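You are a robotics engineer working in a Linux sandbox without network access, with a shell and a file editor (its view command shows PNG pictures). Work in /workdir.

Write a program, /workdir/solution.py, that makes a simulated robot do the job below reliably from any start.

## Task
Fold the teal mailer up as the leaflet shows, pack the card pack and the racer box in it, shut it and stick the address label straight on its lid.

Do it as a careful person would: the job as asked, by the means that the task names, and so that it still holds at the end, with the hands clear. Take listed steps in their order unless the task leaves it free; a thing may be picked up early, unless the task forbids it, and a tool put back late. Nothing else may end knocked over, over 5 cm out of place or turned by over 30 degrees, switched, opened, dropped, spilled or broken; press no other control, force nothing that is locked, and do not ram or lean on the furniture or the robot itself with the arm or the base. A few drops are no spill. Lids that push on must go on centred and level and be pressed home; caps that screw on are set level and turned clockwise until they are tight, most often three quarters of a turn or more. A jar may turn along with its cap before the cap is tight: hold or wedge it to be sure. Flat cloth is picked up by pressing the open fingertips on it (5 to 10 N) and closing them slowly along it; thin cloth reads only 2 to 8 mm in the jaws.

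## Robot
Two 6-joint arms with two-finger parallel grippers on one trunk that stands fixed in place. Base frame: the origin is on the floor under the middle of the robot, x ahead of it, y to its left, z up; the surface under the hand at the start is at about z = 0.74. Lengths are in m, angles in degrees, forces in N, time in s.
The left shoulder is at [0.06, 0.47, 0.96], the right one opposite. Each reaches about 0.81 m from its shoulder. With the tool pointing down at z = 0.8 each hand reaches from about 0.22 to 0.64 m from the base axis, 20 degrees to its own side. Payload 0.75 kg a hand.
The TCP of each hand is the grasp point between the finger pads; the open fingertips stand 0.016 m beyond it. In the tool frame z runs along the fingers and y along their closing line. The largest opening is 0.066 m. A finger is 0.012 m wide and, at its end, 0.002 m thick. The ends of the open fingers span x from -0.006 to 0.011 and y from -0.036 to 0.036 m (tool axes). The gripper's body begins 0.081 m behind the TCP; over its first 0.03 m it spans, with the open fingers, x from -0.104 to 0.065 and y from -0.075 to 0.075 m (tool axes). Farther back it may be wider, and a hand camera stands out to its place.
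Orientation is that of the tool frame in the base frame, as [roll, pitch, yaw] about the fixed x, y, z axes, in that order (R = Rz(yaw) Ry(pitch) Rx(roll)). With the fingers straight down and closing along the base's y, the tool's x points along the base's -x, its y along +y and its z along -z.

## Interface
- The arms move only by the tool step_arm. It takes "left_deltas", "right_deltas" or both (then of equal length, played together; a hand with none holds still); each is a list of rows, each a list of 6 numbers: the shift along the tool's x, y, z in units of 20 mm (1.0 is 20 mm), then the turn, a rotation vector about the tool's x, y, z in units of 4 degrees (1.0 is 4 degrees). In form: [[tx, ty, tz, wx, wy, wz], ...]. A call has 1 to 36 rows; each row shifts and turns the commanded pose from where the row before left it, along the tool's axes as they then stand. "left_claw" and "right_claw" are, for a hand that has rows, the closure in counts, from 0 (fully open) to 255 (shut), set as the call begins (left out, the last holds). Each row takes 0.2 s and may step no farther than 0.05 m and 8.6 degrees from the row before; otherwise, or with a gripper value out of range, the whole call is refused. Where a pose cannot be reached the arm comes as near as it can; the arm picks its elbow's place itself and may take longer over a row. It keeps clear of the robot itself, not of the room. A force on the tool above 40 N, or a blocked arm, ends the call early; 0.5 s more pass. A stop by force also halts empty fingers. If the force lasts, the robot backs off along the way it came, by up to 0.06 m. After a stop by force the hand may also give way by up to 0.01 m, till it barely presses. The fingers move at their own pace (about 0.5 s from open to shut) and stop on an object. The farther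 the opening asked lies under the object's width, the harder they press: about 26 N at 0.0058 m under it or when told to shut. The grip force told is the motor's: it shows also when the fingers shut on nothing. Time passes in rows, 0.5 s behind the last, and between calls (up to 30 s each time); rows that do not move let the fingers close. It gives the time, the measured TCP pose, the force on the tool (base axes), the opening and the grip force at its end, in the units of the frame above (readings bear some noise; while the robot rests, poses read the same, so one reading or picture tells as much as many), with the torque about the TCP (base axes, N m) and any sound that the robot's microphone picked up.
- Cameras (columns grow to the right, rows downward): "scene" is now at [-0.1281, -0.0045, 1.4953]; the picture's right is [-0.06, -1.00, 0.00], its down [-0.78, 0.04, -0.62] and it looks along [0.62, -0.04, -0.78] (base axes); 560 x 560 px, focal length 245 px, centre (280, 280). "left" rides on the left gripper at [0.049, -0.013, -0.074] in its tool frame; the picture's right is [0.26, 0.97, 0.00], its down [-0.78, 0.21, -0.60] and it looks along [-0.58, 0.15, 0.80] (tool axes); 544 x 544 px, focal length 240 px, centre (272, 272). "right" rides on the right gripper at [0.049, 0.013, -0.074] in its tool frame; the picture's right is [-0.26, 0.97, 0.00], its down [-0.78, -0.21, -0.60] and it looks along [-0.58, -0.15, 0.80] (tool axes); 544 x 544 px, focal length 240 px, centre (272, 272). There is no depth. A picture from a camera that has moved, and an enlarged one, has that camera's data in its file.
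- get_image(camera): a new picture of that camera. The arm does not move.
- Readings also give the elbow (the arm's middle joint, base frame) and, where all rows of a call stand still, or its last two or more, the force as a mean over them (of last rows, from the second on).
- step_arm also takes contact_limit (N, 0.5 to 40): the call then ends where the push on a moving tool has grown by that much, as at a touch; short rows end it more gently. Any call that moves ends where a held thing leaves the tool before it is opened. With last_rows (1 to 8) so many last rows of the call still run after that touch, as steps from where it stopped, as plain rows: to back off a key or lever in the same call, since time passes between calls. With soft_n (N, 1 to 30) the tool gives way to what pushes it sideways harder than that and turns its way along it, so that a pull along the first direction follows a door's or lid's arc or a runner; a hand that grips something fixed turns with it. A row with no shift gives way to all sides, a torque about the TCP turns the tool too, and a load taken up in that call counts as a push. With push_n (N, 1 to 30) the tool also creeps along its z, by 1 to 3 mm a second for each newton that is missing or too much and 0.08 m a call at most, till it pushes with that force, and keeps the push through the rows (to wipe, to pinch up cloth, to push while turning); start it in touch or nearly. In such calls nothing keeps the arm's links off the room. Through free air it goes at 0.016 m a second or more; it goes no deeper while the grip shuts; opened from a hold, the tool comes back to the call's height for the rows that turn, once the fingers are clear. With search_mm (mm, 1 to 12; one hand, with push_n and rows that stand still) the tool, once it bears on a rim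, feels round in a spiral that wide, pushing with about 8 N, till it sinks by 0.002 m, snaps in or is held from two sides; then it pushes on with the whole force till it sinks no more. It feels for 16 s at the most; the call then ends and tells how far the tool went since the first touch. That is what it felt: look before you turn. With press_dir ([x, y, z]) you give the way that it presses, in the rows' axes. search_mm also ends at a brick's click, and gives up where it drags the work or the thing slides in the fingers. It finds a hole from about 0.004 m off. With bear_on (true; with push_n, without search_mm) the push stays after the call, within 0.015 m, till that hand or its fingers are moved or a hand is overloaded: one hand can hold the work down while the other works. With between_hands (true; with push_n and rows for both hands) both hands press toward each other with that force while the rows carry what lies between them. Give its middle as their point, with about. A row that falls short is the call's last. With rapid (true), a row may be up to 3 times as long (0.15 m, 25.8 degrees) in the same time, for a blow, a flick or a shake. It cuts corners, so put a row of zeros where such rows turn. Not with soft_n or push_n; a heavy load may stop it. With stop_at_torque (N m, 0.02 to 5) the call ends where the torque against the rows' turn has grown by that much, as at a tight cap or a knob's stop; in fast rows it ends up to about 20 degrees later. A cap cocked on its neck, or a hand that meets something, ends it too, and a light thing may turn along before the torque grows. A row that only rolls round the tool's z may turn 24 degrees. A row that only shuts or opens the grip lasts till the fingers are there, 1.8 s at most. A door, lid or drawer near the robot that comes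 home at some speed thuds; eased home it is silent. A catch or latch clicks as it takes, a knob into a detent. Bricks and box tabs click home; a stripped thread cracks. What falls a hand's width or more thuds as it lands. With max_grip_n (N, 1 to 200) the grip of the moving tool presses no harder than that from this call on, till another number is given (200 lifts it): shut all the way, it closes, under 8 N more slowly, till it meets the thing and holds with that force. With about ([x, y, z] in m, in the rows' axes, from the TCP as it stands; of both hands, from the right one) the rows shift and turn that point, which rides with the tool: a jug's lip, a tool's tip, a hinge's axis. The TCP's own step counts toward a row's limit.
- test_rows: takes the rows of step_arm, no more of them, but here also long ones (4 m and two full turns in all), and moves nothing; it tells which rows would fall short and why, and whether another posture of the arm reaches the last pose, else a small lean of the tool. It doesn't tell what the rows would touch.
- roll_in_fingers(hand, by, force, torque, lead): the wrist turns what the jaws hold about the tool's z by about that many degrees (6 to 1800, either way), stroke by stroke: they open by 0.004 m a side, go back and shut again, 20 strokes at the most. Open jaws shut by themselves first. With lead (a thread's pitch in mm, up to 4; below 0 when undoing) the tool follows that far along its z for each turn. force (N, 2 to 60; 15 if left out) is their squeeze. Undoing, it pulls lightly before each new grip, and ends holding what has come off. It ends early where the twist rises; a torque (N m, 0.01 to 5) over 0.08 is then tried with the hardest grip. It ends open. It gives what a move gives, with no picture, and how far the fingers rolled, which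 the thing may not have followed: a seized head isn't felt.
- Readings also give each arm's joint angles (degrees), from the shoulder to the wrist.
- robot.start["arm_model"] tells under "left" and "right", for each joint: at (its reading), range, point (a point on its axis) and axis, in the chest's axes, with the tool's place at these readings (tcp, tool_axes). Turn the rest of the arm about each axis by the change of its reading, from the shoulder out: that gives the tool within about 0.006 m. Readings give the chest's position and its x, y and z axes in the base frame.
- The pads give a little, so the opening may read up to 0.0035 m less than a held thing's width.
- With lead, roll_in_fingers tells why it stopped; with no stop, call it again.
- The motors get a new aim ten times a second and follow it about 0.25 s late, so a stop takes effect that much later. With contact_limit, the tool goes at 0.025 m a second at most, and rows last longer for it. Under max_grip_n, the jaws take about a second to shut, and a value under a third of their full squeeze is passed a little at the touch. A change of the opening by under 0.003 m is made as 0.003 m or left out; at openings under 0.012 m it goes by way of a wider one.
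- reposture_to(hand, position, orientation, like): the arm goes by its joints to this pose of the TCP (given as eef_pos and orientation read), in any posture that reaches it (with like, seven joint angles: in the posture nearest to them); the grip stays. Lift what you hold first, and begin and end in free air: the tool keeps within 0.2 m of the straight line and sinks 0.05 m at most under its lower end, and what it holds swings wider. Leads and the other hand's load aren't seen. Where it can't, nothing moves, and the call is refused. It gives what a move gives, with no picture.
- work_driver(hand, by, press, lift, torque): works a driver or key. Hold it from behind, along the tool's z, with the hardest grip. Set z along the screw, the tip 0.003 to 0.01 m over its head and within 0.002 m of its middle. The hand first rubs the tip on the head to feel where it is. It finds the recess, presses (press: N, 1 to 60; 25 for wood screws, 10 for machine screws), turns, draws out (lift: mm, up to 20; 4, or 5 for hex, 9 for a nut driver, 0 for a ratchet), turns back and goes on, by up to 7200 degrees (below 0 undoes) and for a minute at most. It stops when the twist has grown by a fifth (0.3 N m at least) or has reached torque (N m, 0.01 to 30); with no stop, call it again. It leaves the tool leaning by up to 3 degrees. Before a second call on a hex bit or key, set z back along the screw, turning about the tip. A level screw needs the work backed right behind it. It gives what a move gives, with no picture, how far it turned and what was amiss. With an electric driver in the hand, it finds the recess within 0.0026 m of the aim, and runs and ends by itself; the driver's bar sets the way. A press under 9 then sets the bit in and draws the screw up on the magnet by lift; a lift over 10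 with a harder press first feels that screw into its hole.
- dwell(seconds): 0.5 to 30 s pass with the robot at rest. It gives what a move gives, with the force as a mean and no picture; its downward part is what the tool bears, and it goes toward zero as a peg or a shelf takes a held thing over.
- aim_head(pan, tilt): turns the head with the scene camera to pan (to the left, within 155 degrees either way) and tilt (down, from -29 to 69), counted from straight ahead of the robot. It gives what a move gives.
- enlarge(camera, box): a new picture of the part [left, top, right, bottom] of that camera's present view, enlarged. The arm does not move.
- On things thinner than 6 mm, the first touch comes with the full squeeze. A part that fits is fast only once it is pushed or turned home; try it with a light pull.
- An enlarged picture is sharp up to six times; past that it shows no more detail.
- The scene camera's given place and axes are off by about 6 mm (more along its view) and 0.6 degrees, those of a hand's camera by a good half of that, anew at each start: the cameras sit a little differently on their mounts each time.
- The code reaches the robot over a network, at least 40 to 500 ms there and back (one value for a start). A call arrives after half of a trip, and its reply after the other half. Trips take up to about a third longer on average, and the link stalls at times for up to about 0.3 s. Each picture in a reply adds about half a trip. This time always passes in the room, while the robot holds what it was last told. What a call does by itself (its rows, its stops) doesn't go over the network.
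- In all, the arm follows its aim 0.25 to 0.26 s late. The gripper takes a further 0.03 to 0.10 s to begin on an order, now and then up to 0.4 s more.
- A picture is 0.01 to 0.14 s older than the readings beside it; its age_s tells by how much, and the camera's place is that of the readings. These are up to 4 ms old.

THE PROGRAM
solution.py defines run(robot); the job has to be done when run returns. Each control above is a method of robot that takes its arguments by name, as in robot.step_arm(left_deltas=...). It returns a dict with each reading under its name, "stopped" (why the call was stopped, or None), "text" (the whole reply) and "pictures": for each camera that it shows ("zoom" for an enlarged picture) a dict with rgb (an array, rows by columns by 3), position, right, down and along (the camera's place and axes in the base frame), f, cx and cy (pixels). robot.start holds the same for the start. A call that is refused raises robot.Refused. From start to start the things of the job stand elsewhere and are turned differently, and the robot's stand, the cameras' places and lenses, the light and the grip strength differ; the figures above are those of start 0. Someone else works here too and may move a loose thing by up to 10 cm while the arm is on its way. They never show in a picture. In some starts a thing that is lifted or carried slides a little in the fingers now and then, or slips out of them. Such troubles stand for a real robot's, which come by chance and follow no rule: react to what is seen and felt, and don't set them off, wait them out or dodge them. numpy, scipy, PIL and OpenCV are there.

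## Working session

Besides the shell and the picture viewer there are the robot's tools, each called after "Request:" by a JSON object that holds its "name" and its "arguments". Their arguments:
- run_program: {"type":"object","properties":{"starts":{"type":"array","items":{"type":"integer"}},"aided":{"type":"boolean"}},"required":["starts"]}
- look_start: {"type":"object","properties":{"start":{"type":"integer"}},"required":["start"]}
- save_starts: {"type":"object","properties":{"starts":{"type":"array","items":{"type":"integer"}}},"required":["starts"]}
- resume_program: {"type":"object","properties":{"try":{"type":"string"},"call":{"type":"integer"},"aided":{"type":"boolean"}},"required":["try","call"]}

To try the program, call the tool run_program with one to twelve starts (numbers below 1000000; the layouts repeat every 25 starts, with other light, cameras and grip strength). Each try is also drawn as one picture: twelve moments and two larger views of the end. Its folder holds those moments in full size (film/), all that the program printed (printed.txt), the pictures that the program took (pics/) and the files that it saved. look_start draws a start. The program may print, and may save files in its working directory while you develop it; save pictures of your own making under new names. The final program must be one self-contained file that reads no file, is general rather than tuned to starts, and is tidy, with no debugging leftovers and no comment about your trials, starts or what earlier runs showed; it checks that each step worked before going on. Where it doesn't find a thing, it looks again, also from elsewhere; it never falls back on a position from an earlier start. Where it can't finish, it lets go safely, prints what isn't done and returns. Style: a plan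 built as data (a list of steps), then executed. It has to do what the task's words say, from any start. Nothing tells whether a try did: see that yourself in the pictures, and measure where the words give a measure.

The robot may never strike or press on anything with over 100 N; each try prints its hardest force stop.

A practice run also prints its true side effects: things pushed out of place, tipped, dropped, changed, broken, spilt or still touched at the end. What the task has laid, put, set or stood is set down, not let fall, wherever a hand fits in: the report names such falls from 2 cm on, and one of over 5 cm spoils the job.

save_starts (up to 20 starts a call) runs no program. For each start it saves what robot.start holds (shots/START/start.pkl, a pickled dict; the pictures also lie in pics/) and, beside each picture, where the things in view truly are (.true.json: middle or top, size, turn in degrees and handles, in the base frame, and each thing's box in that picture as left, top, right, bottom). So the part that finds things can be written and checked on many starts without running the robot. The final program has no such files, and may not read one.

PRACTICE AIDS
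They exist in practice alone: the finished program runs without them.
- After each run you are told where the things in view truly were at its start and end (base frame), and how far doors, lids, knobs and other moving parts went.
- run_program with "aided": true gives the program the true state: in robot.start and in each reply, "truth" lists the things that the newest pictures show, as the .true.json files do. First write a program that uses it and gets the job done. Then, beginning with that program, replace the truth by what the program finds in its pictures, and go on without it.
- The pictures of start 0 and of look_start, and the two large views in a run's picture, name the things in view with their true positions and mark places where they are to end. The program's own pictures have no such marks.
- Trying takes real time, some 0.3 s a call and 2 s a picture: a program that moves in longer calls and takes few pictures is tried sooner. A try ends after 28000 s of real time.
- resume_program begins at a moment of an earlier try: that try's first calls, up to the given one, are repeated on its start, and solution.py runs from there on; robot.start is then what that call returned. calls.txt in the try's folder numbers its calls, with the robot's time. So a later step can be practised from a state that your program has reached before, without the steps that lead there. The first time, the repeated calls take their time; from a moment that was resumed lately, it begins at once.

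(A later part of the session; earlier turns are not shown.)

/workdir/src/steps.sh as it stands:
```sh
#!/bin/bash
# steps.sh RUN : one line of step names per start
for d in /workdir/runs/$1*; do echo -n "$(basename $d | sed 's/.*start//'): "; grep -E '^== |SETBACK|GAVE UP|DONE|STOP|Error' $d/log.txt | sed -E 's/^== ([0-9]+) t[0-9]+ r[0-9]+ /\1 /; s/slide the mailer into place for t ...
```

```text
truly, parts that move: teal mailer right front ear turns from 90 (shut) to 0 (open) degrees: -0 at the start, -40.2 to 153.5 on the way, 89.5 at the end; teal mailer right outer wall turns from 90 (shut) to 0 (open) degrees: -0 at the start, -0 to 90.4 on the way, 89.6 at the end; teal mailer right wall top turns from 90 (shut) to 0 (open) degrees: -0 at the start, -0 to 99.5 on the way, 93.7 at the end; teal mailer front wall turns from 90 (shut) to 0 (open) degrees: -0 at the start, -0.9 to 151.3 on the way, 89.5 at the end; teal mailer right inner wall turns from 90 (shut) to 0 (open) degrees: -0 at the start, -0.2 to 99.3 on the way, 85.6 at the end; teal mailer right back ear turns from 90 (shut) to 0 (open) degrees: 0 at the start, -50.2 to 150.5 on the way, 89.5 at the end; teal mailer left back ear turns from 90 (shut) to 0 (open) degrees: 0 at the start, -44.8 to 153.2 on the way, 89.5 at the end; teal mailer left inner wall turns from 90 (shut) to 0 (open) degrees: -0 at the start, -0 to 109.8 on the way, 95.1 at the end
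fold the back wall: reposture_to was refused: it found no way there; nothing moved
lay the label on the lid: the label is not in the fingers
take the label off its feeder: the label has been moved
take the label off its feeder: the label has been moved
take the label off its feeder: the label has been moved

start 37: the program ran to its end; ended at 1509 s after 883 calls; force stops 0; side effects: order label is still touched; picture: runs/085_start37/film.png
truly, at the start (base frame, m): teal mailer middle [0.328, -0.115, 0.741], turned -82.0 degrees; card pack middle [0.395, 0.355, 0.758], turned 162.0 degrees; teal mailer inside top [0.332, -0.114, 0.743], turned -82.0 degrees; racer box middle [0.349, 0.233, 0.76], turned 155.0 degrees; address label middle [0.23, -0.413, 0.815], turned -113.0 degrees; label feeder middle [0.269, -0.429, 0.777], turned -113.0 degrees; teal mailer left inner wall middle [0.3, 0.08, 0.741], turned to 0.0 degrees (shut 90.0, open 0.0); teal mailer left wall top middle [0.305, 0.045, 0.741], turned to 0.0 degrees (shut 90.0, open 0.0); teal mailer left outer wall middle [0.31, 0.01, 0.741], turned to -0.0 degrees (shut 90.0, open 0.0); teal mailer left back ear middle [0.398, 0.012, 0.741], turned to 0.0 degrees (shut 90.0, open 0.0); teal mailer left front ear middle [0.225, -0.014, 0.741], turned to -0.0 degrees (shut 90.0, open 0.0); teal mailer right inner wall middle [0.356, -0.31, 0.741], turned to 0.0 degrees (shut 90.0, open 0.0); teal mailer left lid wing middle [0.487, 0.015, 0.741], turned to 0.0 degrees (shut 90.0, open 0.0); teal mailer right wall top middle [0.351, -0.275, 0.741], turned to 0.0 degrees (shut 90.0, open 0.0); teal mailer back wall middle [0.416, -0.102, 0.741], turned to -0.0 degrees (shut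 90.0, open 0.0); order board middle [0.37, 0.289, 0.744], turned 159.0 degrees
truly, at the end (base frame, m): teal mailer middle [0.389, 0.014, 0.741], turned -92.0 degrees; address label middle [0.398, -0.287, 0.946], turned 101.0 degrees; order board middle [0.374, 0.294, 0.744], turned 161.0 degrees; teal mailer left wall top middle [0.393, 0.105, 0.807], turned to 82.3 degrees (shut 90.0, open 0.0); label feeder middle [0.268, -0.429, 0.777], turned -113.0 degrees; teal mailer left outer wall middle [0.393, 0.108, 0.774], turned to 89.6 degrees (shut 90.0, open 0.0); teal mailer left front ear middle [0.361, 0.106, 0.773], turned to 89.5 degrees (shut 90.0, open 0.0); teal mailer right wall top middle [0.385, -0.076, 0.807], turned to 89.9 degrees (shut 90.0, open 0.0); teal mailer left lid wing middle [0.394, 0.096, 0.78], turned to 89.7 degrees (shut 90.0, open 0.0); teal mailer left inner wall middle [0.392, 0.101, 0.775], turned to 97.0 degrees (shut 90.0, open 0.0); teal mailer right outer wall middle [0.385, -0.079, 0.774], turned to 89.6 degrees (shut 90.0, open 0.0); teal mailer right front ear middle [0.354, -0.074, 0.773], turned to 89.5 degrees (shut 90.0, open 0.0); teal mailer right lid wing middle [0.387, -0.068, 0.78], turned to 89.8 degrees (shut 90.0, open 0.0); teal mailer right inner wall middle [0.386, -0.072, 0.775], turned to 89.5 degrees (shut 90.0, open 0.0); teal mailer lid middle [0.39, 0.014, 0.804], turned to 91.5 degrees (shut 90.0, open 0.0); teal mailer front wall middle [0.332, 0.017, 0.774], turned to 89.4 degrees (shut 90.0, open 0.0)
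truly, parts that move: teal mailer left inner wall turns from 90 (shut) to 0 (open) degrees: 0 at the start, 0 to 99.1 on the way, 97 at the end; teal mailer left wall top turns from 90 (shut) to 0 (open) degrees: 0 at the start, -0.1 to 99.4 on the way, 82.3 at the end; teal mailer left outer wall turns from 90 (shut) to 0 (open) degrees: -0 at the start, -0 to 90.4 on the way, 89.6 at the end; teal mailer left back ear turns from 90 (shut) to 0 (open) degrees: 0 at the start, -46.6 to 149.2 on the way, 89.5 at the end; teal mailer left front ear turns from 90 (shut) to 0 (open) degrees: -0 at the start, -41.7 to 152 on the way, 89.5 at the end; teal mailer right inner wall turns from 90 (shut) to 0 (open) degrees: 0 at the start, -0.2 to 108.9 on the way, 89.5 at the end; teal mailer left lid wing turns from 90 (shut) to 0 (open) degrees: 0 at the start, 0 to 157.1 on the way, 89.7 at the end; teal mailer right wall top turns from 90 (shut) to 0 (open) degrees: 0 at the start, -0.1 to 99.7 on the way, 89.9 at the end
pack the card pack: the card pack has been moved
lay the label on the lid: reposture_to was refused: it found no way there; nothing moved
lay the label on the lid: reposture_to was refused: it found no way there; nothing moved
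lay the label on the lid: reposture_to was refused: it found no way there; nothing moved
lay the label on the lid: reposture_to was refused: it found no way there; nothing moved
```

```bash
cd /workdir/src; wc -l s*.py d0_dev.py; ./steps.sh 085
```

```text
   465 s1_core.py
   201 s2_model.py
   128 s2b_track.py
   199 s2c_things.py
    95 s3_cal.py
   751 s4_job.py
   146 s4b_label.py
   162 s5_plan.py
    96 d0_dev.py
  2243 total
27: s,77 raise L back ear,s,124 back wall,s,157 back wall,s,s,218 raise L front ear,247 front wall,!,261 front wall,!,275 front wall,!,289 front wall,!,GAVE UP could not front wall,

28: s,s,s,s,STOP 113 stopped in row 3 (R hand): force on tool passed its limit at 40 N (the readings are from after the,!,s,138 raise L back ear,167 back wall,s,s,215 back wall,s,259 raise L front ear,291 front wall,s,333 L ears in,358 roll L side,slip,slip,422 press L side,s,452 R ears in,477 roll R side,528 press R side,s,556 pack card pack,592 pack racer box,625 tuck flap,651 L wing,686 R wing,724 shut lid,slip,slip,771 take label,791 lay label,!,798 lay label,!,805 lay label,!,812 lay label,!,GAVE UP could not lay label,

29: s,76 raise L back ear,109 back wall,s,s,s,169 back wall,s,s,227 raise L front ear,260 front wall,s,300 L ears in,328 roll L side,slip,390 press L side,s,421 R ears in,449 roll R side,500 press R side,s,531 pack card pack,565 pack racer box,s,618 tuck flap,642 L wing,680 R wing,716 shut lid,slip,761 take label,780 lay label,814 press label down,DONE 869 1549.4 2182,

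32: s,s,91 raise L back ear,123 back wall,s,156 back wall,s,s,214 raise L front ear,247 front wall,s,289 L ears in,317 roll L side,slip,slip,379 press L side,s,411 R ears in,437 roll R side,slip,slip,496 roll R side,536 press R side,s,566 pack card pack,!,585 pack card pack,!,604 pack card pack,!,623 pack card pack,!,GAVE UP dev limit,

33: s,s,s,107 raise L back ear,138 back wall,!,s,s,s,s,217 back wall,s,s,276 raise L front ear,303 front wall,s,344 L ears in,370 roll L side,slip,slip,432 press L side,s,463 R ears in,491 roll R side,slip,slip,550 press R side,s,581 pack card pack,614 pack racer box,s,669 tuck flap,693 L wing,728 R wing,766 shut lid,slip,810 take label,828 lay label,!,853 take label,!,863 take label,!,873 take label,!,GAVE UP dev limit,

34: s,s,91 raise L back ear,124 back wall,s,s,s,186 back wall,s,s,246 raise L front ear,276 front wall,s,320 L ears in,348 roll L side,slip,slip,411 press L side,s,444 R ears in,472 roll R side,523 press R side,s,556 pack card pack,590 pack racer box,s,644 tuck flap,670 L wing,706 R wing,745 shut lid,slip,790 take label,810 lay label,840 press label down,DONE 892 1443.0 2026,

37: s,78 raise L back ear,s,s,138 back wall,s,s,s,s,212 back wall,s,s,272 raise L front ear,305 front wall,s,348 L ears in,376 roll L side,slip,slip,439 press L side,s,472 R ears in,500 roll R side,550 press R side,s,583 pack card pack,!,601 pack card pack,636 pack racer box,s,689 tuck flap,712 L wing,749 R wing,787 shut lid,slip,834 take label,853 lay label,!,860 lay label,!,867 lay label,!,874 lay label,!,GAVE UP could not lay label,

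39: s,s,s,s,120 raise L back ear,149 back wall,s,s,s,212 back wall,s,s,s,288 raise L front ear,320 front wall,s,361 L ears in,388 roll L side,443 press L side,s,473 R ears in,501 roll R side,slip,558 press R side,s,587 pack card pack,622 pack racer box,s,672 tuck flap,698 L wing,736 R wing,774 shut lid,!,779 shut lid,!,784 shut lid,!,789 shut lid,!,GAVE UP could not shut lid,

41: s,s,s,s,s,138 raise L back ear,168 back wall,s,s,s,229 back wall,s,s,288 raise L front ear,321 front wall,s,360 L ears in,388 roll L side,slip,448 press L side,s,478 R ears in,505 roll R side,slip,562 press R side,s,592 pack card pack,624 pack racer box,s,678 tuck flap,702 L wing,739 R wing,776 shut lid,slip,822 take label,840 lay label,870 press label down,DONE 915 1900.3 2562,
```

```bash
cd /workdir/src; cat s1_core.py
```

```text
"""Fold the teal mailer, pack it, shut it and label it.

Lengths are in mm and angles in degrees unless a name says otherwise. The mailer's own frame has its
origin under the middle of its floor, X towards the lid, Y to the left and Z up.
"""
import itertools
from functools import partial

import cv2
import numpy as np
from scipy.ndimage import binary_fill_holes, map_coordinates
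from scipy.optimize import least_squares, minimize
from scipy.spatial.transform import Rotation

TABLE = 740.0
HANDS = ('left', 'right')
SIDE = {'left': 1, 'right': -1}
OTHER = {'left': 'right', 'right': 'left'}
EX, EY, EZ = np.eye(3)
inv = np.linalg.inv
norm = np.linalg.norm


class Setback(Exception):
    """A step went wrong in a way that another attempt may mend."""


class Slip(Setback):
    """What was between the fingers has left them."""


class Moved(Setback):
    """A thing is no longer where it was seen."""


class Stuck(Exception):
    """A step has failed too often."""


# ---------------------------------------------------------------- geometry

def vec(*values):
    return np.array(values, float)


def sin(degrees):
    return np.sin(np.radians(degrees))


def cos(degrees):
    return np.cos(np.radians(degrees))


def wrap(degrees, period=360):
    return (degrees + period / 2) % period - period / 2


def unit(v):
    return np.asarray(v, float) / norm(v)


def spin(rotvec):
    """Rotation matrix of a rotation vector in radians."""
    return cv2.Rodrigues(np.asarray(rotvec, float))[0]


def rotvec_of(rotation):
    return Rotation.from_matrix(rotation[:3, :3]).as_rotvec()


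def turn(axis, degrees):
    return spin(unit(axis) * np.radians(degrees))


def pose(rotation=np.eye(3), place=(0, 0, 0)):
    result = np.eye(4)
    result[:3, :3], result[:3, 3] = rotation, place
    return result


def shift(x=0.0, y=0.0, z=0.0):
    return pose(place=(x, y, z))


def nudge(six):
    """Pose of a shift in mm followed by a rotation vector in degrees."""
    return pose(spin(np.radians(six[3:])), six[:3])


def about(point, axis, degrees):
    rotation = turn(axis, degrees)
    return pose(rotation, point - rotation @ point)


def on_table(x, y, yaw, z=0.0):
    return pose(turn(EZ, yaw), (x, y, TABLE + z))


def yaw_of(frame):
    return np.degrees(np.arctan2(frame[1, 0], frame[0, 0]))


def carry(frame, points):
    return np.asarray(points, float) @ frame[:3, :3].T + frame[:3, 3]


def gap(a, b):
    """Distance and angle between two poses."""
    return norm(a[:3, 3] - b[:3, 3]), np.degrees(norm(rotvec_of(a[:3, :3].T @ b[:3, :3])))


def between(a, b, share):
    rotation = a[:3, :3] @ spin(share * rotvec_of(a[:3, :3].T @ b[:3, :3]))
    return pose(rotation, a[:3, 3] + share * (b[:3, 3] - a[:3, 3]))


def pieces(a, b, stride, twist):
    distance, angle = gap(a, b)
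    return max(1, int(np.ceil(max(distance / stride, angle / twist) - 1e-6)))


def attitude(lean_x, lean_y, camera):
    """Tool axes of a hand that leans towards X and Y by these angles, its camera on the side of this bearing."""
    z = -unit([np.tan(np.radians(lean_x)), np.tan(np.radians(lean_y)), 1])
    y = unit(np.cross(z, [cos(camera), sin(camera), 0]))
    return np.column_stack([np.cross(y, z), y, z])


# ---------------------------------------------------------------- arms

TIP = shift(3.7, 0, 16)            # the point between the ends of the fingers, in the tool frame
OPEN = 66.0


class Arm:
    """One arm: its kinematics, the errors found in them, and the lag that friction gives its joints."""

    JOINTS = [0, 1, 3, 4, 5, 6]
    STIFFNESS = vec(110, 190, 170, 30, 60, 15) * 1000
    SAG = vec(0, 2.35, 1.3, 6, 3, 0)              # degrees for each metre that the hand's weight hangs out
    PLAY = vec(0.17, 0.01, -0.03, 0.15, 0.17, 0.19)
    EASY = np.radians([45, 15, 80, 0, 70, 0])

    def __init__(self, name, start):
        model = {key: np.array(value, float) for key, value in start['arm_model'][name].items()
                 if key in ('at', 'range', 'point', 'axis', 'tcp', 'tool_axes')}
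        chest = vec(*start['chest position'])
        self.name = name
        self.zero = np.radians(model['at'][self.JOINTS])
        self.limits = np.radians(model['range'][self.JOINTS])
        self.points = (model['point'][self.JOINTS] + chest) * 1000
        self.axes = np.array([unit(axis) for axis in model['axis'][self.JOINTS]])
        self.tool = pose(Rotation.from_matrix(model['tool_axes'].T).as_matrix(), (model['tcp'] + chest) * 1000)
        self.base, self.offsets = np.eye(4), np.zeros(6)
        self.extra_sag, self.extra_play = np.zeros(6), np.zeros(6)
        self.read(start)
        self.mount = self.told_mount = inv(self.told) @ Picture(start['pictures'][name]).camera
        self.asked = OPEN
        self.restart()

    def chain(self, q):
        """Tool pose and Jacobian at these joint angles."""
        frame, axes, points = np.eye(4), [], []
        for axis, point, angle in zip(self.axes, self.points, q - self.zero):
            axes.append(frame[:3, :3] @ axis)
            points.append(carry(frame, point))
            rotation = spin(axis * angle)
            frame = frame @ pose(rotation, point - rotation @ point)
        frame = frame @ self.tool
        return frame, np.vstack([np.cross(axes, frame[:3, 3] - np.array(points)).T, np.transpose(axes)])

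    def solve(self, target, q):
        """Joint angles near q that give this tool pose, and what they miss it by."""
        weights = vec(1, 1, 1, 200, 200, 200)
        for _ in range(60):
            frame, jacobian = self.chain(q)
            error = np.r_[target[:3, 3] - frame[:3, 3], rotvec_of(target @ inv(frame))] * weights
            if norm(error) < 0.01:
                break
            jacobian = jacobian * weights[:, None]
            step = jacobian.T @ np.linalg.solve(jacobian @ jacobian.T + 10 * np.eye(6), error)
            q = q + step / max(1, np.abs(step).max() / 0.3)
        return q, norm(error)

    def true_tool(self, q):
        return self.base @ self.chain(q + self.offsets)[0]

    @property
    def tip(self):
        return self.true_tool(self.q) @ TIP

    @property
    def flipped(self):
        return self.q[4] < 0

    def joints_for(self, tip, near=None, flipped=False):
        """Motor angles that bring the fingertips to this pose: near the given ones, or with the wrist bent this way."""
        q, miss = self.solve(inv(self.base) @ tip @ inv(TIP), self.EASY if near is None else near + self.offsets)
        if near is None:
            q = wrap(q, 2 * np.pi)
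            if (q[4] < 0) != flipped:
                q = self.solve(inv(self.base) @ tip @ inv(TIP),
                               wrap(q * vec(1, 1, 1, 1, -1, 1) + vec(0, 0, 0, np.pi, 0, np.pi), 2 * np.pi))[0]
        q = q - self.offsets
        if miss > 1 or np.minimum(q - self.limits[:, 0], self.limits[:, 1] - q).min() < np.radians(1):
            raise Setback(f'the {self.name} hand cannot reach {tip[:3, 3].round()}')
        return q

    def reaches(self, *path, flipped=False):
        q = None
        try:
            for tip in path:
                q = self.joints_for(tip, q, flipped)
        except Setback:
            return False
        return True

    def read(self, reply):
        reading = {key[len(self.name) + 1:]: value for key, value in reply.items() if key.startswith(self.name + '_')}
        rotation = Rotation.from_euler('xyz', reading['orientation'], degrees=True).as_matrix()
        self.told = pose(rotation, vec(*reading['eef_pos']) * 1000)
        self.q = self.solve(self.told, np.radians(reading['joint angles'])[self.JOINTS])[0]
        self.force = vec(*reading.get('mean force', reading['force']))
        self.width = reading['width'] * 1000

    def restart(self, command=None):
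        """Take the present place as the goal. After a stop the robot does so too, and makes up for the arm's weight."""
        self.command = self.told if command is None else command
        self.bias = self.lag(self.q)[0] * (command is None)
        self.aim = self.solve(self.command, self.q)[0] + self.bias
        self.goal, self.push, self.synced = self.tip, np.zeros(3), command is not None

    def command_for(self, aim):
        return self.chain(aim - self.bias)[0]

    def lag(self, q):
        """By how much the joints hang under their aims, and by how much more friction holds them back."""
        frame, jacobian = self.chain(q)
        lever = (jacobian[2] - 120 * np.cross(jacobian[3:].T, frame[:3, 2])[:, 2]) / 1000
        return (np.radians(self.SAG * lever) + self.extra_sag,
                np.radians(self.PLAY + 1.6 * np.abs(lever)) + self.extra_play)

    def aims_along(self, path, force):
        """Motor aims that lead the fingertips along the path in spite of friction, pushing with this force."""
        sag, play = self.lag(self.q)
        drag = np.clip((self.aim - self.q - sag) / play, -1, 1)
        q, aims, self.run = self.q, [], np.zeros(6)
        for tip in path:
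            step = self.joints_for(tip, q) - q
            q = q + step
            self.run = np.where(step * self.run < 0, step, self.run + step)
            drag = np.clip(drag + step / np.radians(0.04), -1, 1)
            sag, play = self.lag(q)
            aims.append(q + sag + play * drag + self.chain(q)[1][:3].T @ force / self.STIFFNESS)
        return aims

    def learn_lag(self):
        """After a move through free air, note by how much each joint has stayed behind its aim."""
        sag, play = self.lag(self.q)
        way = np.sign(self.run) * (np.abs(self.run) > np.radians(0.08))
        surprise = np.clip(self.aim - self.q - sag - play * way, -0.01, 0.01) * np.abs(way)
        self.extra_sag = np.clip(self.extra_sag + 0.4 * surprise, -0.02, 0.02)
        self.extra_play = np.clip(self.extra_play + 0.06 * surprise * way, -0.001, 0.004)


class Rig:
    """Both arms and the cameras, moved by true fingertip poses."""

    def __init__(self, robot):
        self.robot = robot
        self.arm = {hand: Arm(hand, robot.start) for hand in HANDS}
        self.head, self.view, self.clicks, self.stopped = np.eye(4), None, 0, []

    def call(self, control, **arguments):
        try:
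            reply = getattr(self.robot, control)(**arguments)
        except self.robot.Refused as refusal:
            raise Setback(f'{control} was refused: {refusal}')
        if 'left_eef_pos' in reply:
            for arm in self.arm.values():
                arm.read(reply)
        self.clicks += str(reply.get('heard')).count('click')
        return reply

    @staticmethod
    def in_step(starts, goals, stride, twist):
        """Cut the hands' ways through their goals into equally many short pieces."""
        ways = {hand: [starts[hand]] for hand in goals}
        for i in range(max(map(len, goals.values()))):
            ends = {hand: (ways[hand][-1], goals[hand][min(i, len(goals[hand]) - 1)]) for hand in goals}
            count = max(pieces(*pair, stride, twist) for pair in ends.values())
            for hand, pair in ends.items():
                ways[hand] += [between(*pair, (k + 1) / count) for k in range(count)]
        return ways

    def move(self, goals, stride=25.0, width=None, force=None, free=False, rest=1, carrying=False, **options):
        """Lead the fingertips straight through their goals, a stride in each fifth of a second.

        goals, width and force are given by hand; free says that the move ends in free air. Unless something is
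        being carried, the move goes on when card slips out of the fingers.
        """
        goals = {hand: goal if isinstance(goal, list) else [goal] for hand, goal in goals.items()}
        pushes = {hand: (force or {}).get(hand, np.zeros(3)) if hand in goals else arm.push for hand, arm in self.arm.items()}
        waiting = {hand: arm.goal for hand, arm in self.arm.items() if hand not in goals}
        ways = self.in_step({hand: self.arm[hand].goal for hand in goals}, goals, stride, 6.5)
        aims = {hand: self.arm[hand].aims_along(way[1:], pushes[hand]) for hand, way in ways.items()}
        joints = np.hstack([[self.arm[hand].aim, *aims[hand]] for hand in goals])
        joints = np.vstack([np.linspace(a, b, int(np.degrees(np.abs(b - a).max()) / 10) + 2)[1:]
                            for a, b in zip(joints, joints[1:])])
        commands = self.in_step({hand: self.arm[hand].command for hand in goals},
                                {hand: [self.arm[hand].command_for(aim) for aim in joints[:, 6 * i:6 * i + 6]]
                                 for i, hand in enumerate(goals)}, 49, 8.4)
        try:
            self.play({hand: way + way[-1:] * rest for hand, way in commands.items()}, width or {}, options)
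        except Slip:
            if carrying:
                raise
            if waiting:
                self.move(waiting, force=pushes)
            reached = np.argmin([sum(sum(gap(way[i], self.arm[hand].tip)) for hand, way in ways.items())
                                 for i in range(max(map(len, ways.values())) - 1)])
            return self.move({hand: way[reached + 1:] for hand, way in ways.items()}, stride, width, force, free, rest,
                             **options)
        for hand in goals:
            arm = self.arm[hand]
            arm.command, arm.aim, arm.goal, arm.push = commands[hand][-1], aims[hand][-1], ways[hand][-1], pushes[hand]
            if free and arm.synced:
                arm.learn_lag()

    @staticmethod
    def rows(way):
        steps = [inv(a) @ b for a, b in zip(way, way[1:])]
        return [np.r_[step[:3, 3] / 20, np.degrees(rotvec_of(step)) / 4].tolist() for step in steps]

    def allows(self, hand, path):
        """Whether the robot, which keeps clear of its own body, would let the fingertips take this path."""
        arm = self.arm[hand]
        way = [arm.command] + list(map(arm.command_for, arm.aims_along(path, np.zeros(3))))
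        return 'every row is in reach' in self.call('test_rows', **{f'{hand}_deltas': self.rows(way)})['text']

    def play(self, commands, width, options):
        rows = {hand: self.rows(way) for hand, way in commands.items()}
        claws = {f'{hand}_claw': int(round(255 * (1 - opening / OPEN))) for hand, opening in width.items()}
        for hand, opening in width.items():
            self.arm[hand].asked = opening
        for first in range(0, max(map(len, rows.values())), 36):
            deltas = {f'{hand}_deltas': rows[hand][first:first + 36] for hand in rows}
            reply = self.call('step_arm', **deltas, **claws, **options)
            trouble = reply['stopped'] or next((key for key in reply if 'out of reach' in key), None)
            if trouble:
                note('trouble', {hand: (np.degrees(self.arm[hand].q).round(), gap(self.arm[hand].told, commands[hand][min(first + 36, len(commands[hand]) - 1)])) for hand in rows})  # dev
                self.stopped = list(rows)
                for arm in self.arm.values():
                    arm.restart()
                raise (Slip if 'held thing' in trouble else Setback)(f'a move was stopped: {trouble}')

    def grip(self, hand, width, rest=4, **options):
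        self.play({hand: [self.arm[hand].command] * (rest + 1)}, {hand: width}, options)

    def settle(self, *hands, within=0.7):
        for _ in range(3):
            late = {hand: self.arm[hand].goal for hand in hands
                    if gap(self.arm[hand].tip, self.arm[hand].goal)[0] > within}
            if not late:
                break
            self.move(late, free=True)

    def insist(self, hand, push, most, within=2.5):
        """Push harder and harder, up to this many newtons, till the fingertips have got to their goal."""
        arm = self.arm[hand]
        for _ in range(4):
            short = (arm.goal - arm.tip)[:3, 3]
            note('insist', short.round(1), push.round(1))  # dev
            if norm(short) < within:
                break
            jacobian = arm.chain(arm.q)[1][:3]
            push = push + 0.7 * np.linalg.solve(jacobian / arm.STIFFNESS @ jacobian.T, short)
            push = push * min(1, most / norm(push))
            self.move({hand: arm.goal}, force={hand: push}, rest=2)
        return push

    def travel(self, goals, width=None, **options):
        """Take the hands through free air to these poses, turning them the way that their joints allow."""
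        ends = {hand: (self.arm[hand].q, self.arm[hand].joints_for(goal, flipped=self.arm[hand].flipped))
                for hand, goal in goals.items()}
        count = max(int(np.degrees(np.abs(b - a).max()) / 6) + 1 for a, b in ends.values())
        ways = {}
        for hand, (a, b) in ends.items():
            arm, ways[hand] = self.arm[hand], []
            for share in np.linspace(0, 1, count + 1)[1:]:
                place = between(arm.goal, goals[hand], share)[:3, 3]
                ways[hand].append(pose((arm.true_tool(a + share * (b - a)) @ TIP)[:3, :3], place))
        self.move(ways, width=width, free=True, **{'stride': 35} | options)

    def anchor(self, hand, tip, flipped=False):
        """Go to a pose in free air by its absolute place, after which the robot's aim is known exactly."""
        arm = self.arm[hand]
        q = arm.joints_for(tip, flipped=flipped)
        tool = arm.chain(q)[0]
        self.call('reposture_to', hand=hand, position=(tool[:3, 3] / 1000).tolist(),
                  orientation=Rotation.from_matrix(tool[:3, :3]).as_euler('xyz', degrees=True).tolist(),
                  like=np.insert(np.degrees(q), 2, 0).tolist())
        arm.restart(tool)

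    def enter(self, hand, path):
        """Go to the start of a path with the wrist bent the way that lets the hand follow it, if there is one."""
        for flipped in (False, True):
            if self.arm[hand].reaches(*path, flipped=flipped):
                self.anchor(hand, path[0], flipped)
                return True
        return False

    def picture(self, camera):
        picture = Picture(self.call('get_image', camera=camera)['pictures'][camera])
        if camera in HANDS:
            arm = self.arm[camera]
            picture.q, picture.camera = arm.q, arm.true_tool(arm.q) @ arm.mount
        else:
            picture.camera, self.view = picture.camera @ self.head, picture
        return picture

    def close_up(self, point, span):
        """The head's view of this many millimetres round a point."""
        size = len(self.view.rgb)
        half = min(span * self.view.focal / carry(inv(self.view.camera), point)[2], size) / 2
        middle = np.clip(self.view.pixels(point), half, size - half)
        box = np.r_[middle - half, middle + half].astype(int).tolist()
        picture = Picture(self.call('enlarge', camera='scene', box=box)['pictures']['zoom'])
        picture.camera = self.view.camera
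        return picture

    def correct_head(self, camera):
        self.head, self.view.camera = self.head @ inv(self.view.camera) @ camera, camera


class Picture:
    """A picture with the pose and lens of its camera."""

    def __init__(self, data):
        self.rgb = np.asarray(data['rgb'], np.float32)
        self.focal, self.centre = data['f'], vec(data['cx'], data['cy'])
        axes = np.column_stack([data['right'], data['down'], data['along']])
        self.camera = pose(Rotation.from_matrix(axes).as_matrix(), vec(*data['position']) * 1000)
        smooth = cv2.GaussianBlur(self.rgb, (0, 0), 0.6)
        red, green, blue = smooth.transpose(2, 0, 1)
        self.hsv = cv2.cvtColor(smooth, cv2.COLOR_RGB2HSV).transpose(2, 0, 1)
        self.light = green
        self.teal = (np.minimum(green, 1.3 * blue) + np.minimum(blue, 1.3 * green)) / 2 - red
        self.tint = (np.minimum(green, blue) - red) / (np.maximum(green, blue) + 15)
        card = (self.tint > 0.25).astype(np.uint8)
        self.dim = 0.55 * np.percentile(green, 85)
        plain = (np.maximum(red, green) > self.dim) & (self.tint < 0.12)
        self.evidence = (card * 1.0 - plain * (1 - cv2.dilate(card, np.ones((7, 7)))))[::2, ::2]

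    def pixels(self, points, camera=None):
        local = carry(inv(self.camera if camera is None else camera), points)
        return local[..., :2] / np.maximum(local[..., 2:], 1.0) * self.focal + self.centre

    def rays(self, pixels):
        flat = (np.asarray(pixels) - self.centre) / self.focal
        return np.concatenate([flat, np.ones_like(flat[..., :1])], -1) @ self.camera[:3, :3].T

    @staticmethod
    def sample(layer, pixels, outside=np.nan):
        return map_coordinates(layer, [pixels[..., 1] - 0.5, pixels[..., 0] - 0.5], order=1, cval=outside)
```

```bash
cd /workdir/src; sed -n 1,380p s4_job.py
```

```text
# ---------------------------------------------------------------- the job

END = {'back': 1, 'front': -1}
GAZES = ((20, 60), (-20, 60), (0, 55))


def park_pose(hand):
    side = SIDE[hand]
    return pose(attitude(0, 25 * side, 180 * side), (370, 290 * side, TABLE + 220))


def finger(axes, place, outward, width=OPEN):
    """Pose of a hand whose finger on the outward side ends at this place."""
    return pose(axes, place) @ shift(0, -np.sign(axes[:, 1] @ outward) * width / 2, 0)


def on_panel(mailer, panel, point, bearing, rise, camera):
    """Pose of a hand with its fingertips on both sides of a point of a panel.

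    Seen on the flat blank, the hand lies towards this bearing and rises from the card by this angle, with its
    camera to the left (1) or the right (-1) of the bearing.
    """
    frame = mailer.frames()[list(PANELS).index(panel)]
    return frame @ pose(turn(EZ, bearing) @ turn(EY, -rise) @ np.column_stack([camera * EY, -camera * EZ, -EX]), point)


def raised(tip, height):
    return shift(z=height) @ tip


def at_level(tip, level):
    return raised(tip, TABLE + level - tip[2, 3])


def drawn_back(tip, distance):
    return tip @ shift(z=-distance)


def grounded(tip, level, width=0.0):
    """This pose, lifted or lowered till the lowest corner of its fingertips is at this level over the table."""
    low = tip[2, 3] - 5.2 * abs(tip[2, 0]) - (width / 2 + 1) * abs(tip[2, 1])
    return raised(tip, TABLE + level - low)


def through(keys, steps=3):
    """Rows of numbers that lead evenly through the given rows, the first one left out."""
    keys = np.array(keys, float)
    return [a + (b - a) * share for a, b in zip(keys, keys[1:]) for share in np.linspace(0, 1, steps + 1)[1:]]


class Job:
    """What is known of the scene, and the moves that many steps share."""

    def __init__(self, robot):
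        self.rig = Rig(robot)
        self.mailer, self.goods, self.label, self.grasp = None, {}, None, None
        self.places, self.obstacles = {}, []
        self.clicks = dict.fromkeys(HANDS, 0)
        self.finished = set()

    def pictures(self, point, span):
        return [self.rig.close_up(point, span), *map(self.rig.picture, HANDS)]

    def elsewhere(self, search):
        """Run a search, and while it finds nothing run it again with the head turned another way."""
        for pan, tilt in GAZES:
            try:
                return search()
            except Setback:
                self.rig.call('aim_head', pan=pan, tilt=tilt)
                self.rig.picture('scene')
        return search()

    def look(self, folds):
        """See the mailer anew, with the hands parked. folds tells how its creases should have changed."""
        def search():
            pictures, best, most = self.pictures(carry(self.mailer.frame, (20, 0, 60)), 560), None, 0.45
            for far, angles in itertools.product((False, True), (folds, {})):
                guess = self.mailer.changed(angles=angles)
                seen = track(rove(guess, pictures) if far else guess, pictures, folds)
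                note('  quality', far, round(quality(seen, pictures), 2))  # dev
                if quality(seen, pictures) > most:
                    best, most = seen, quality(seen, pictures)
                if most > 0.62:
                    break
            self.seen(pictures, best)  # dev
            if best is None:
                raise Setback('the mailer is not in view')
            return best

        self.mailer = self.elsewhere(search)

    def check(self):
        """Make sure, just before a hand touches it, that the mailer is still in its place."""
        pictures = [self.rig.close_up(carry(self.mailer.frame, (20, 0, 30)), 560)]
        seen = refine(climb(self.mailer, pictures), pictures, [])
        distance, angle = gap(seen.frame, self.mailer.frame)
        note('  check', round(distance, 1), round(angle, 1), round(agreement(seen, pictures)), round(agreement(self.mailer, pictures)))  # dev
        if (distance > 6 or angle > 3) and agreement(seen, pictures) > agreement(self.mailer, pictures):
            raise Moved('the mailer has been moved')

    def glance(self, *creases):
        """Follow the mailer and these creases while the hands are at work on it."""
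        self.mailer = refine(self.mailer, [self.rig.close_up(carry(self.mailer.frame, (20, 0, 80)), 500)], creases, (12, 7, 4, 3))
        self.seen([], self.mailer)  # dev

    def find(self, name):
        """Search the board and then the mailer's surroundings for one of the goods."""
        def search():
            last = self.goods[name].middle if name in self.goods else vec(400, self.places['packing'][1] + 380, TABLE)
            for point, span in ((last, 420), (vec(400, 250, TABLE), 900)):
                try:
                    return find_goods(name, self.pictures(point, span), self.mailer)
                except Setback as setback:
                    failure = setback
            raise failure

        self.goods[name] = self.elsewhere(search)
        self.seen_thing(name, self.goods[name])  # dev
        return self.goods[name]

    def axes(self, lean_x, lean_y, camera):
        """Tool axes given in the mailer's frame."""
        return self.mailer.frame[:3, :3] @ attitude(lean_x, lean_y, camera)

    def approach(self, hand, tip, back, width):
        self.rig.travel({hand: drawn_back(tip, back)}, {hand: width})
        self.check()

    def recover(self):
        """After a setback: ease off, let go of the card, back away and park."""
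        for hand in sorted(HANDS, key=lambda hand: hand not in self.rig.stopped):
            arm = self.rig.arm[hand]
            if self.grasp is None and arm.asked + 1 < arm.width:
                self.rig.grip(hand, min(arm.width + 25, OPEN), max_grip_n=200)
            for way in (drawn_back(raised(arm.tip, 5), 80), raised(arm.tip, 80), shift(30, 30 * SIDE[hand], 80) @ arm.tip):
                try:
                    if gap(arm.tip, park_pose(hand))[0] > 60:
                        self.rig.move({hand: way}, stride=15)
                    self.park(hand)
                    break
                except Setback as setback:
                    print(setback)
            else:
                self.rig.anchor(hand, park_pose(hand))

    def park(self, *hands):
        for hand in hands:
            arm = self.rig.arm[hand]
            if arm.flipped or not arm.synced:
                self.rig.move({hand: pose(arm.goal[:3, :3], park_pose(hand)[:3, 3])}, stride=35)
                self.rig.anchor(hand, park_pose(hand))
        self.rig.travel({hand: park_pose(hand) for hand in hands})

    def leave(self, *hands, back=130):
        """Lift the hands off what they touch, draw them back and park them."""
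        lifted = {hand: raised(self.rig.arm[hand].goal, 8) for hand in hands}
        self.rig.move({hand: [tip, drawn_back(tip, back), pose(tip[:3, :3], between(drawn_back(tip, back), park_pose(hand), 0.6)[:3, 3])]
                       for hand, tip in lifted.items()})
        self.park(*hands)

    def press(self, hand, tip, newtons, width=0.0):
        """Set the fingertips down from just above and press."""
        self.rig.move({hand: raised(tip, 5)}, free=True, width={hand: width})
        self.rig.settle(hand)
        self.rig.move({hand: tip}, stride=3, force={hand: -newtons * EZ})

    def hold_down(self, hand, point, axes, width=0.0):
        """Pin the card to the table at this point of the mailer's frame."""
        tip = grounded(pose(axes, carry(self.mailer.frame, (*point, 0))), CARD, width)
        self.approach(hand, tip, 130, width)
        self.rig.move({hand: drawn_back(tip, 30)}, free=True)
        self.press(hand, tip, 10, width)

    def pry(self, hand, creases, panel, point, outward, camera, tops, lean=0.0, above=60):
        """Raise a flap that lies on the table: press a finger against its edge and lift, a little more each time.

        The flap springs back to a little above the table, so the next bite gets under it. The hand ends there.
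        """
        rig, flat = self.rig, self.mailer.changed(angles=dict.fromkeys(creases, 0))
        way = flat.frame[:3, :3] @ outward
        axes = self.axes(*(6 * outward[:2] + (lean, 0)), camera)

        def at(angle, beyond=0.0):
            spot = flat.changed(angles=dict.fromkeys(creases, angle / len(creases))).spot(panel, point + beyond * outward)
            return raised(finger(axes, spot, way), -0.5 + 5.2 * abs(axes[2, 0]))

        rig.travel({hand: raised(at(0, 5), above)}, {hand: OPEN})
        rig.move({hand: raised(at(0, 5), 6)}, free=True)
        rig.settle(hand)
        rig.move({hand: at(0, 5)}, stride=4, force={hand: -2.5 * EZ})
        for top in tops:
            rig.move({hand: at(0)}, stride=3, force={hand: -5 * way - 2.5 * EZ}, rest=2)
            rig.move({hand: [at(top * share) for share in (0.33, 0.67, 1)]}, stride=6, force={hand: -5 * way})
            self.say(hand, panel, way)  # dev
            rig.move({hand: [at(0.8 * top, 7), at(0.4 * top, 7), raised(at(0, 5), 3), at(0, 5)]}, stride=10)
            self.say(hand, panel, way)  # dev

    def sweep(self, hand, panel, creases, keys, outward, width=OPEN, back=0, **options):
        """Lead a fingertip along with a folding panel, coming from this far back.

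        Each key holds the angles of the creases, the fingertip's place on the flat blank and the hand's attitude.
        """
        way = []
        for key in through(keys[:1] + keys)[2:]:
            spot = self.mailer.changed(angles=dict(zip(creases, key))).spot(panel, key[-6:-3])
            way.append(finger(self.axes(*key[-3:]), spot, self.mailer.frame[:3, :3] @ outward, width))
        if back:
            self.rig.travel({hand: drawn_back(way[0], back)}, {hand: width})
        self.rig.move({hand: way}, width={hand: width}, **{'stride': 12} | options)
        self.say(hand, panel, self.mailer.frame[:3, :3] @ outward)  # dev


# ---------------------------------------------------------------- moving the mailer about

EDGES = [(f'{hand} {panel}', vec(x, y * side, 0), vec(out_x, out_y * side, 0)) for hand, side in SIDE.items()
         for panel, x, y, out_x, out_y in (('inner wall', 52, 205, 1, 0), ('inner wall', -52, 205, -1, 0),
                                           ('wing', 190, 138.2, 0, 1), ('front ear', -85, 142.5, 0, 1))]
SHARES = np.linspace(0, 1, 7)


def drags(start, target):
    """Ways to slide the mailer straight with the fingertips pressed on its floor, which hardly lets it turn."""
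    detours = [(target - start.place) * part for part in (1, 0.5)]
    if abs(target[2] - start.place[2]) > 12:
        detours += [vec(x, y, 0) for x in (-40, 0, 40) for y in (-45, 45, 80)]
    for hand, detour in itertools.product(HANDS, detours):
        grip = pose(attitude(0, 0, 180), (30, 0, CARD))
        if start.angles['back wall'] > 30:
            lean = np.interp(start.angles['back wall'], (65, 88), (-10, -28))
            grip = pose(attitude(lean, 0, 180), (-22, 15 * SIDE[hand], CARD + 5.2 * sin(-lean)))
        stages = [start.changed(share * detour * (1, 1, 0)) for share in SHARES]
        yield hand, stages, [mailer.frame @ grip for mailer in stages], OPEN, 6


def pushes(start, target, obstacles):
    """Ways to turn the mailer with a fingertip against one of its edges. The tip trails, or it would dig into the table."""
    angle = np.clip(target[2] - start.place[2], -25, 25)
    middle, spread = (45 * EX, 140) if start.angles['back wall'] < 30 else (15 * EX, 115)
    for (panel, point, outward), hand in itertools.product(EDGES, HANDS):
        lever = np.cross(outward, point - middle)[2]
        if lever * angle <= 0 or start.spot(panel, point)[2] > TABLE + 6:
            continue
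        pivot = middle + np.cross(outward, EZ) * spread ** 2 / lever
        frames = [start.frame @ about(pivot, EZ, share * angle) for share in SHARES]
        spots = [carry(start.frame, point + 12 * outward)] + [carry(frame, point + 4 * outward) for frame in frames]
        trailing = 12 * unit(spots[-1] - spots[0])
        axes = attitude(max(trailing[0], 15 * (min(spot[0] for spot in spots) < 275)), trailing[1], 180)
        if all(235 < spot[0] < 600 and cv2.pointPolygonTest(outline, spot[:2], True) < -margin
               for spot in spots for outline, margin in obstacles):
            yield (hand, [Mailer(*frame[:2, 3], yaw_of(frame), start.angles) for frame in frames],
                   [grounded(pose(axes, spot), 0) for spot in spots], 0, 1.5)


def best_shove(job, target):
    """The drag or push within reach that brings the mailer nearest to a place without running it into something."""
    def cost(shove, then_push=True):
        hand, stages, way, width = shove[:4]
        miss = stages[-1].place - target
        left = norm(miss[:2]) + 8 * max(abs(miss[2]) - 1.5, 0)
        if width and then_push and abs(miss[2]) > 12:
            left = min([left, *(130 + cost(push, False) for push in pushes(stages[-1], target, job.obstacles))])
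        overlap = max(sum(cv2.intersectConvexConvex(outline_of(corners), outline)[0] for corners in mailer.footprint()
                          for outline, _ in job.obstacles) for mailer in stages[2::2])
        return left + overlap / 4 - SIDE[hand] * way[0][1, 3] / 1000 + 100 * (gap(way[0], way[-1])[0] < 6)

    for shove in sorted([*drags(job.mailer, target), *pushes(job.mailer, target, job.obstacles)], key=cost):
        hand, _, way = shove[:3]
        if job.rig.arm[hand].reaches(drawn_back(way[0], 110), *way, shift(15, -15 * SIDE[hand]) @ way[-1]):
            return shove
    raise Setback('the mailer is out of reach')


def slide(job, target):
    """Take the mailer towards a place: by shoves while its front wall lies flat, then by a wall."""
    rig = job.rig
    if job.mailer.angles['front wall'] > 60:
        hand = 'left' if job.mailer.place[1] + target[1] > -20 else 'right'
        hold_box(job, hand, target, packed=job.mailer.angles['tuck flap'] > 30)
        return let_go(job, hand)
    hand, stages, way, width, newtons = best_shove(job, target)
    note('  shove', hand, width, way[0][:3, 3].round(), stages[-1].place.round())  # dev
    job.approach(hand, way[0], 110, width)
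    job.press(hand, way[0], newtons, width)
    job.mailer = stages[-1]
    rig.move({hand: way[1:]}, stride=8, force={hand: -newtons * EZ})
    behind = np.clip((way[-1] - rig.arm[hand].tip)[:2, 3], -15, 15)
    rig.move({hand: shift(*behind) @ way[-1]}, stride=4, force={hand: -newtons * EZ})
    note('  behind', behind, (way[-1] - rig.arm[hand].tip)[:3, 3])  # dev
    rig.move({hand: way[-1] if width else between(way[-1], way[-2], 8 / max(gap(way[-1], way[-2])[0], 0.1))})
    job.leave(hand, back=110)


# ---------------------------------------------------------------- folding

def raise_handle(job, end):
    """Stand the left ear of a wall up, to serve as a handle."""
    ear, x = f'left {end} ear', 92 * END[end]
    if end == 'back':
        job.hold_down('right', (-15, 30), job.axes(0, -30, -90))
    else:
        job.hold_down('right', (-25, -22), job.axes(-13, -28, 95))
    job.pry('left', [ear], ear, vec(x, 142.5, 0), EY, 180, (22, 40))
    job.sweep('left', ear, [ear], [(angle, x, reach, under, 0, lean, 180) for angle, reach, under, lean in (
        (0, 138, 1, 6), (20, 136, -12, 6), (40, 136, -8, 10), (70, 134, -1, 20), (112, 134, -1, 18))], EY, rest=2)
    job.sweep('left', ear, [ear], [(90, x, 138, -1, 0, 22, 180), (60, x, 160, -8, 0, 25, 180)], EY, stride=18)
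    job.leave('left', 'right', back=100)


def crease_wall(job, end, angle, seconds):
    """Pinch the left ear of a wall and fold the wall well over by it. The ear is bent so that the hand clears the table."""
    rig, wall, ear, way = job.rig, f'{end} wall', f'left {end} ear', END[end]

    def bent(angle):
        bend = np.interp(angle, (0, 20, 35, 45, 60, 75, 110, 130, 145, 165), (45, 40, 29, 22, 11, 0, -3, -14, -30, -48))
        return job.mailer.changed(angles={wall: angle, ear: bend})

    def grip(angle, back=0.0):
        point = (way * (102 + back * (0.3 + 0.5 * sin(angle))), 109 + back, CARD / 2)
        return on_panel(bent(angle), ear, point, 90 - 18 * way, 0, way)

    def thumb(angle):
        return pose(job.axes(8 if end == 'back' else -34, -10, -180), bent(angle).spot(wall, (way * 112, -25, -2)))

    now, after = job.mailer.angles[wall], np.clip(angle - 65, 60, 100)
    aside = shift(*(job.mailer.spot(ear, (way * 102, 125, 0)) - bent(now).spot(ear, (way * 102, 125, 0))))
    rig.anchor('left', grip(now, 120), True)
    job.check()
    rig.move({'left': aside @ grip(now, 50)}, width={'left': 44}, free=True)
    rig.move({'left': aside @ grip(now)}, stride=15, free=True)
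    job.say('left', ear, EZ)  # dev
    rig.move({'left': grip(now)}, width={'left': 0}, rest=4)
    rig.move({'left': [grip(between) for between in np.linspace(now, min(angle, 135), 16)[1:]]}, stride=10)
    if angle > 135:
        rig.travel({'right': drawn_back(thumb(135), 90)}, {'right': 0})
        rig.move({'right': thumb(128)}, free=True)
        down = np.linspace(135, angle, 6)
        rig.move({'left': list(map(grip, down)), 'right': list(map(thumb, down))}, stride=6, force={'right': -5 * EZ})
        for newtons in range(7, 20, 2):
            note('thumb', newtons, (rig.arm['right'].tip - thumb(angle))[:3, 3], )  # dev
            if (rig.arm['right'].tip - thumb(angle))[2, 3] < 1:
                break
            rig.move({'right': thumb(angle)}, force={'right': -newtons * EZ})
    rig.call('dwell', seconds=seconds)
    job.say('right', wall, EZ)  # dev
    if angle > 135:
        rig.move({'left': list(map(grip, down[::-1])), 'right': list(map(thumb, down[::-1]))}, stride=10)
        job.leave('right', back=90)
    rig.move({'left': [grip(between) for between in np.linspace(min(angle, 135), after, 6)[1:]]}, stride=15)
    rig.grip('left', 40)
    rig.move({'left': [grip(after, 50), raised(grip(after, 100), 60)]})
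    job.park('left')


def box_grip(mailer, hand, packed=False):
    """Pose of a hand that pinches the front wall: or a side wall of the packed box, clear of the lid's flaps."""
    side = SIDE[hand]
    if packed:
        return mailer.frame @ pose(attitude(-29, 0, 0), (-22, 89.8 * side, 50))
    return mailer.frame @ pose(attitude(0, 22 * side, -90 * side), (-56.5, 48 * side, 39))


def hold_box(job, hand, place=None, packed=False):
    """Pinch the front wall, slide the box to this place, and press it on the table."""
    rig, tip = job.rig, box_grip(job.mailer, hand, packed)
    job.approach(hand, tip, 90, 40)
    rig.move({hand: tip}, stride=15, free=True)
    rig.settle(hand)
    rig.grip(hand, 0)
    if place is not None:
        way = [job.mailer.changed(share * (place - job.mailer.place)) for share in np.linspace(0, 1, 6)]
        rig.move({hand: [raised(box_grip(mailer, hand, packed), 2) for mailer in way]}, stride=12, free=True)
        rig.settle(hand)
        job.mailer = way[-1]
    rig.move({hand: box_grip(job.mailer, hand, packed)}, force={hand: -12 * EZ * (place is None)})


def let_go(job, hand):
```

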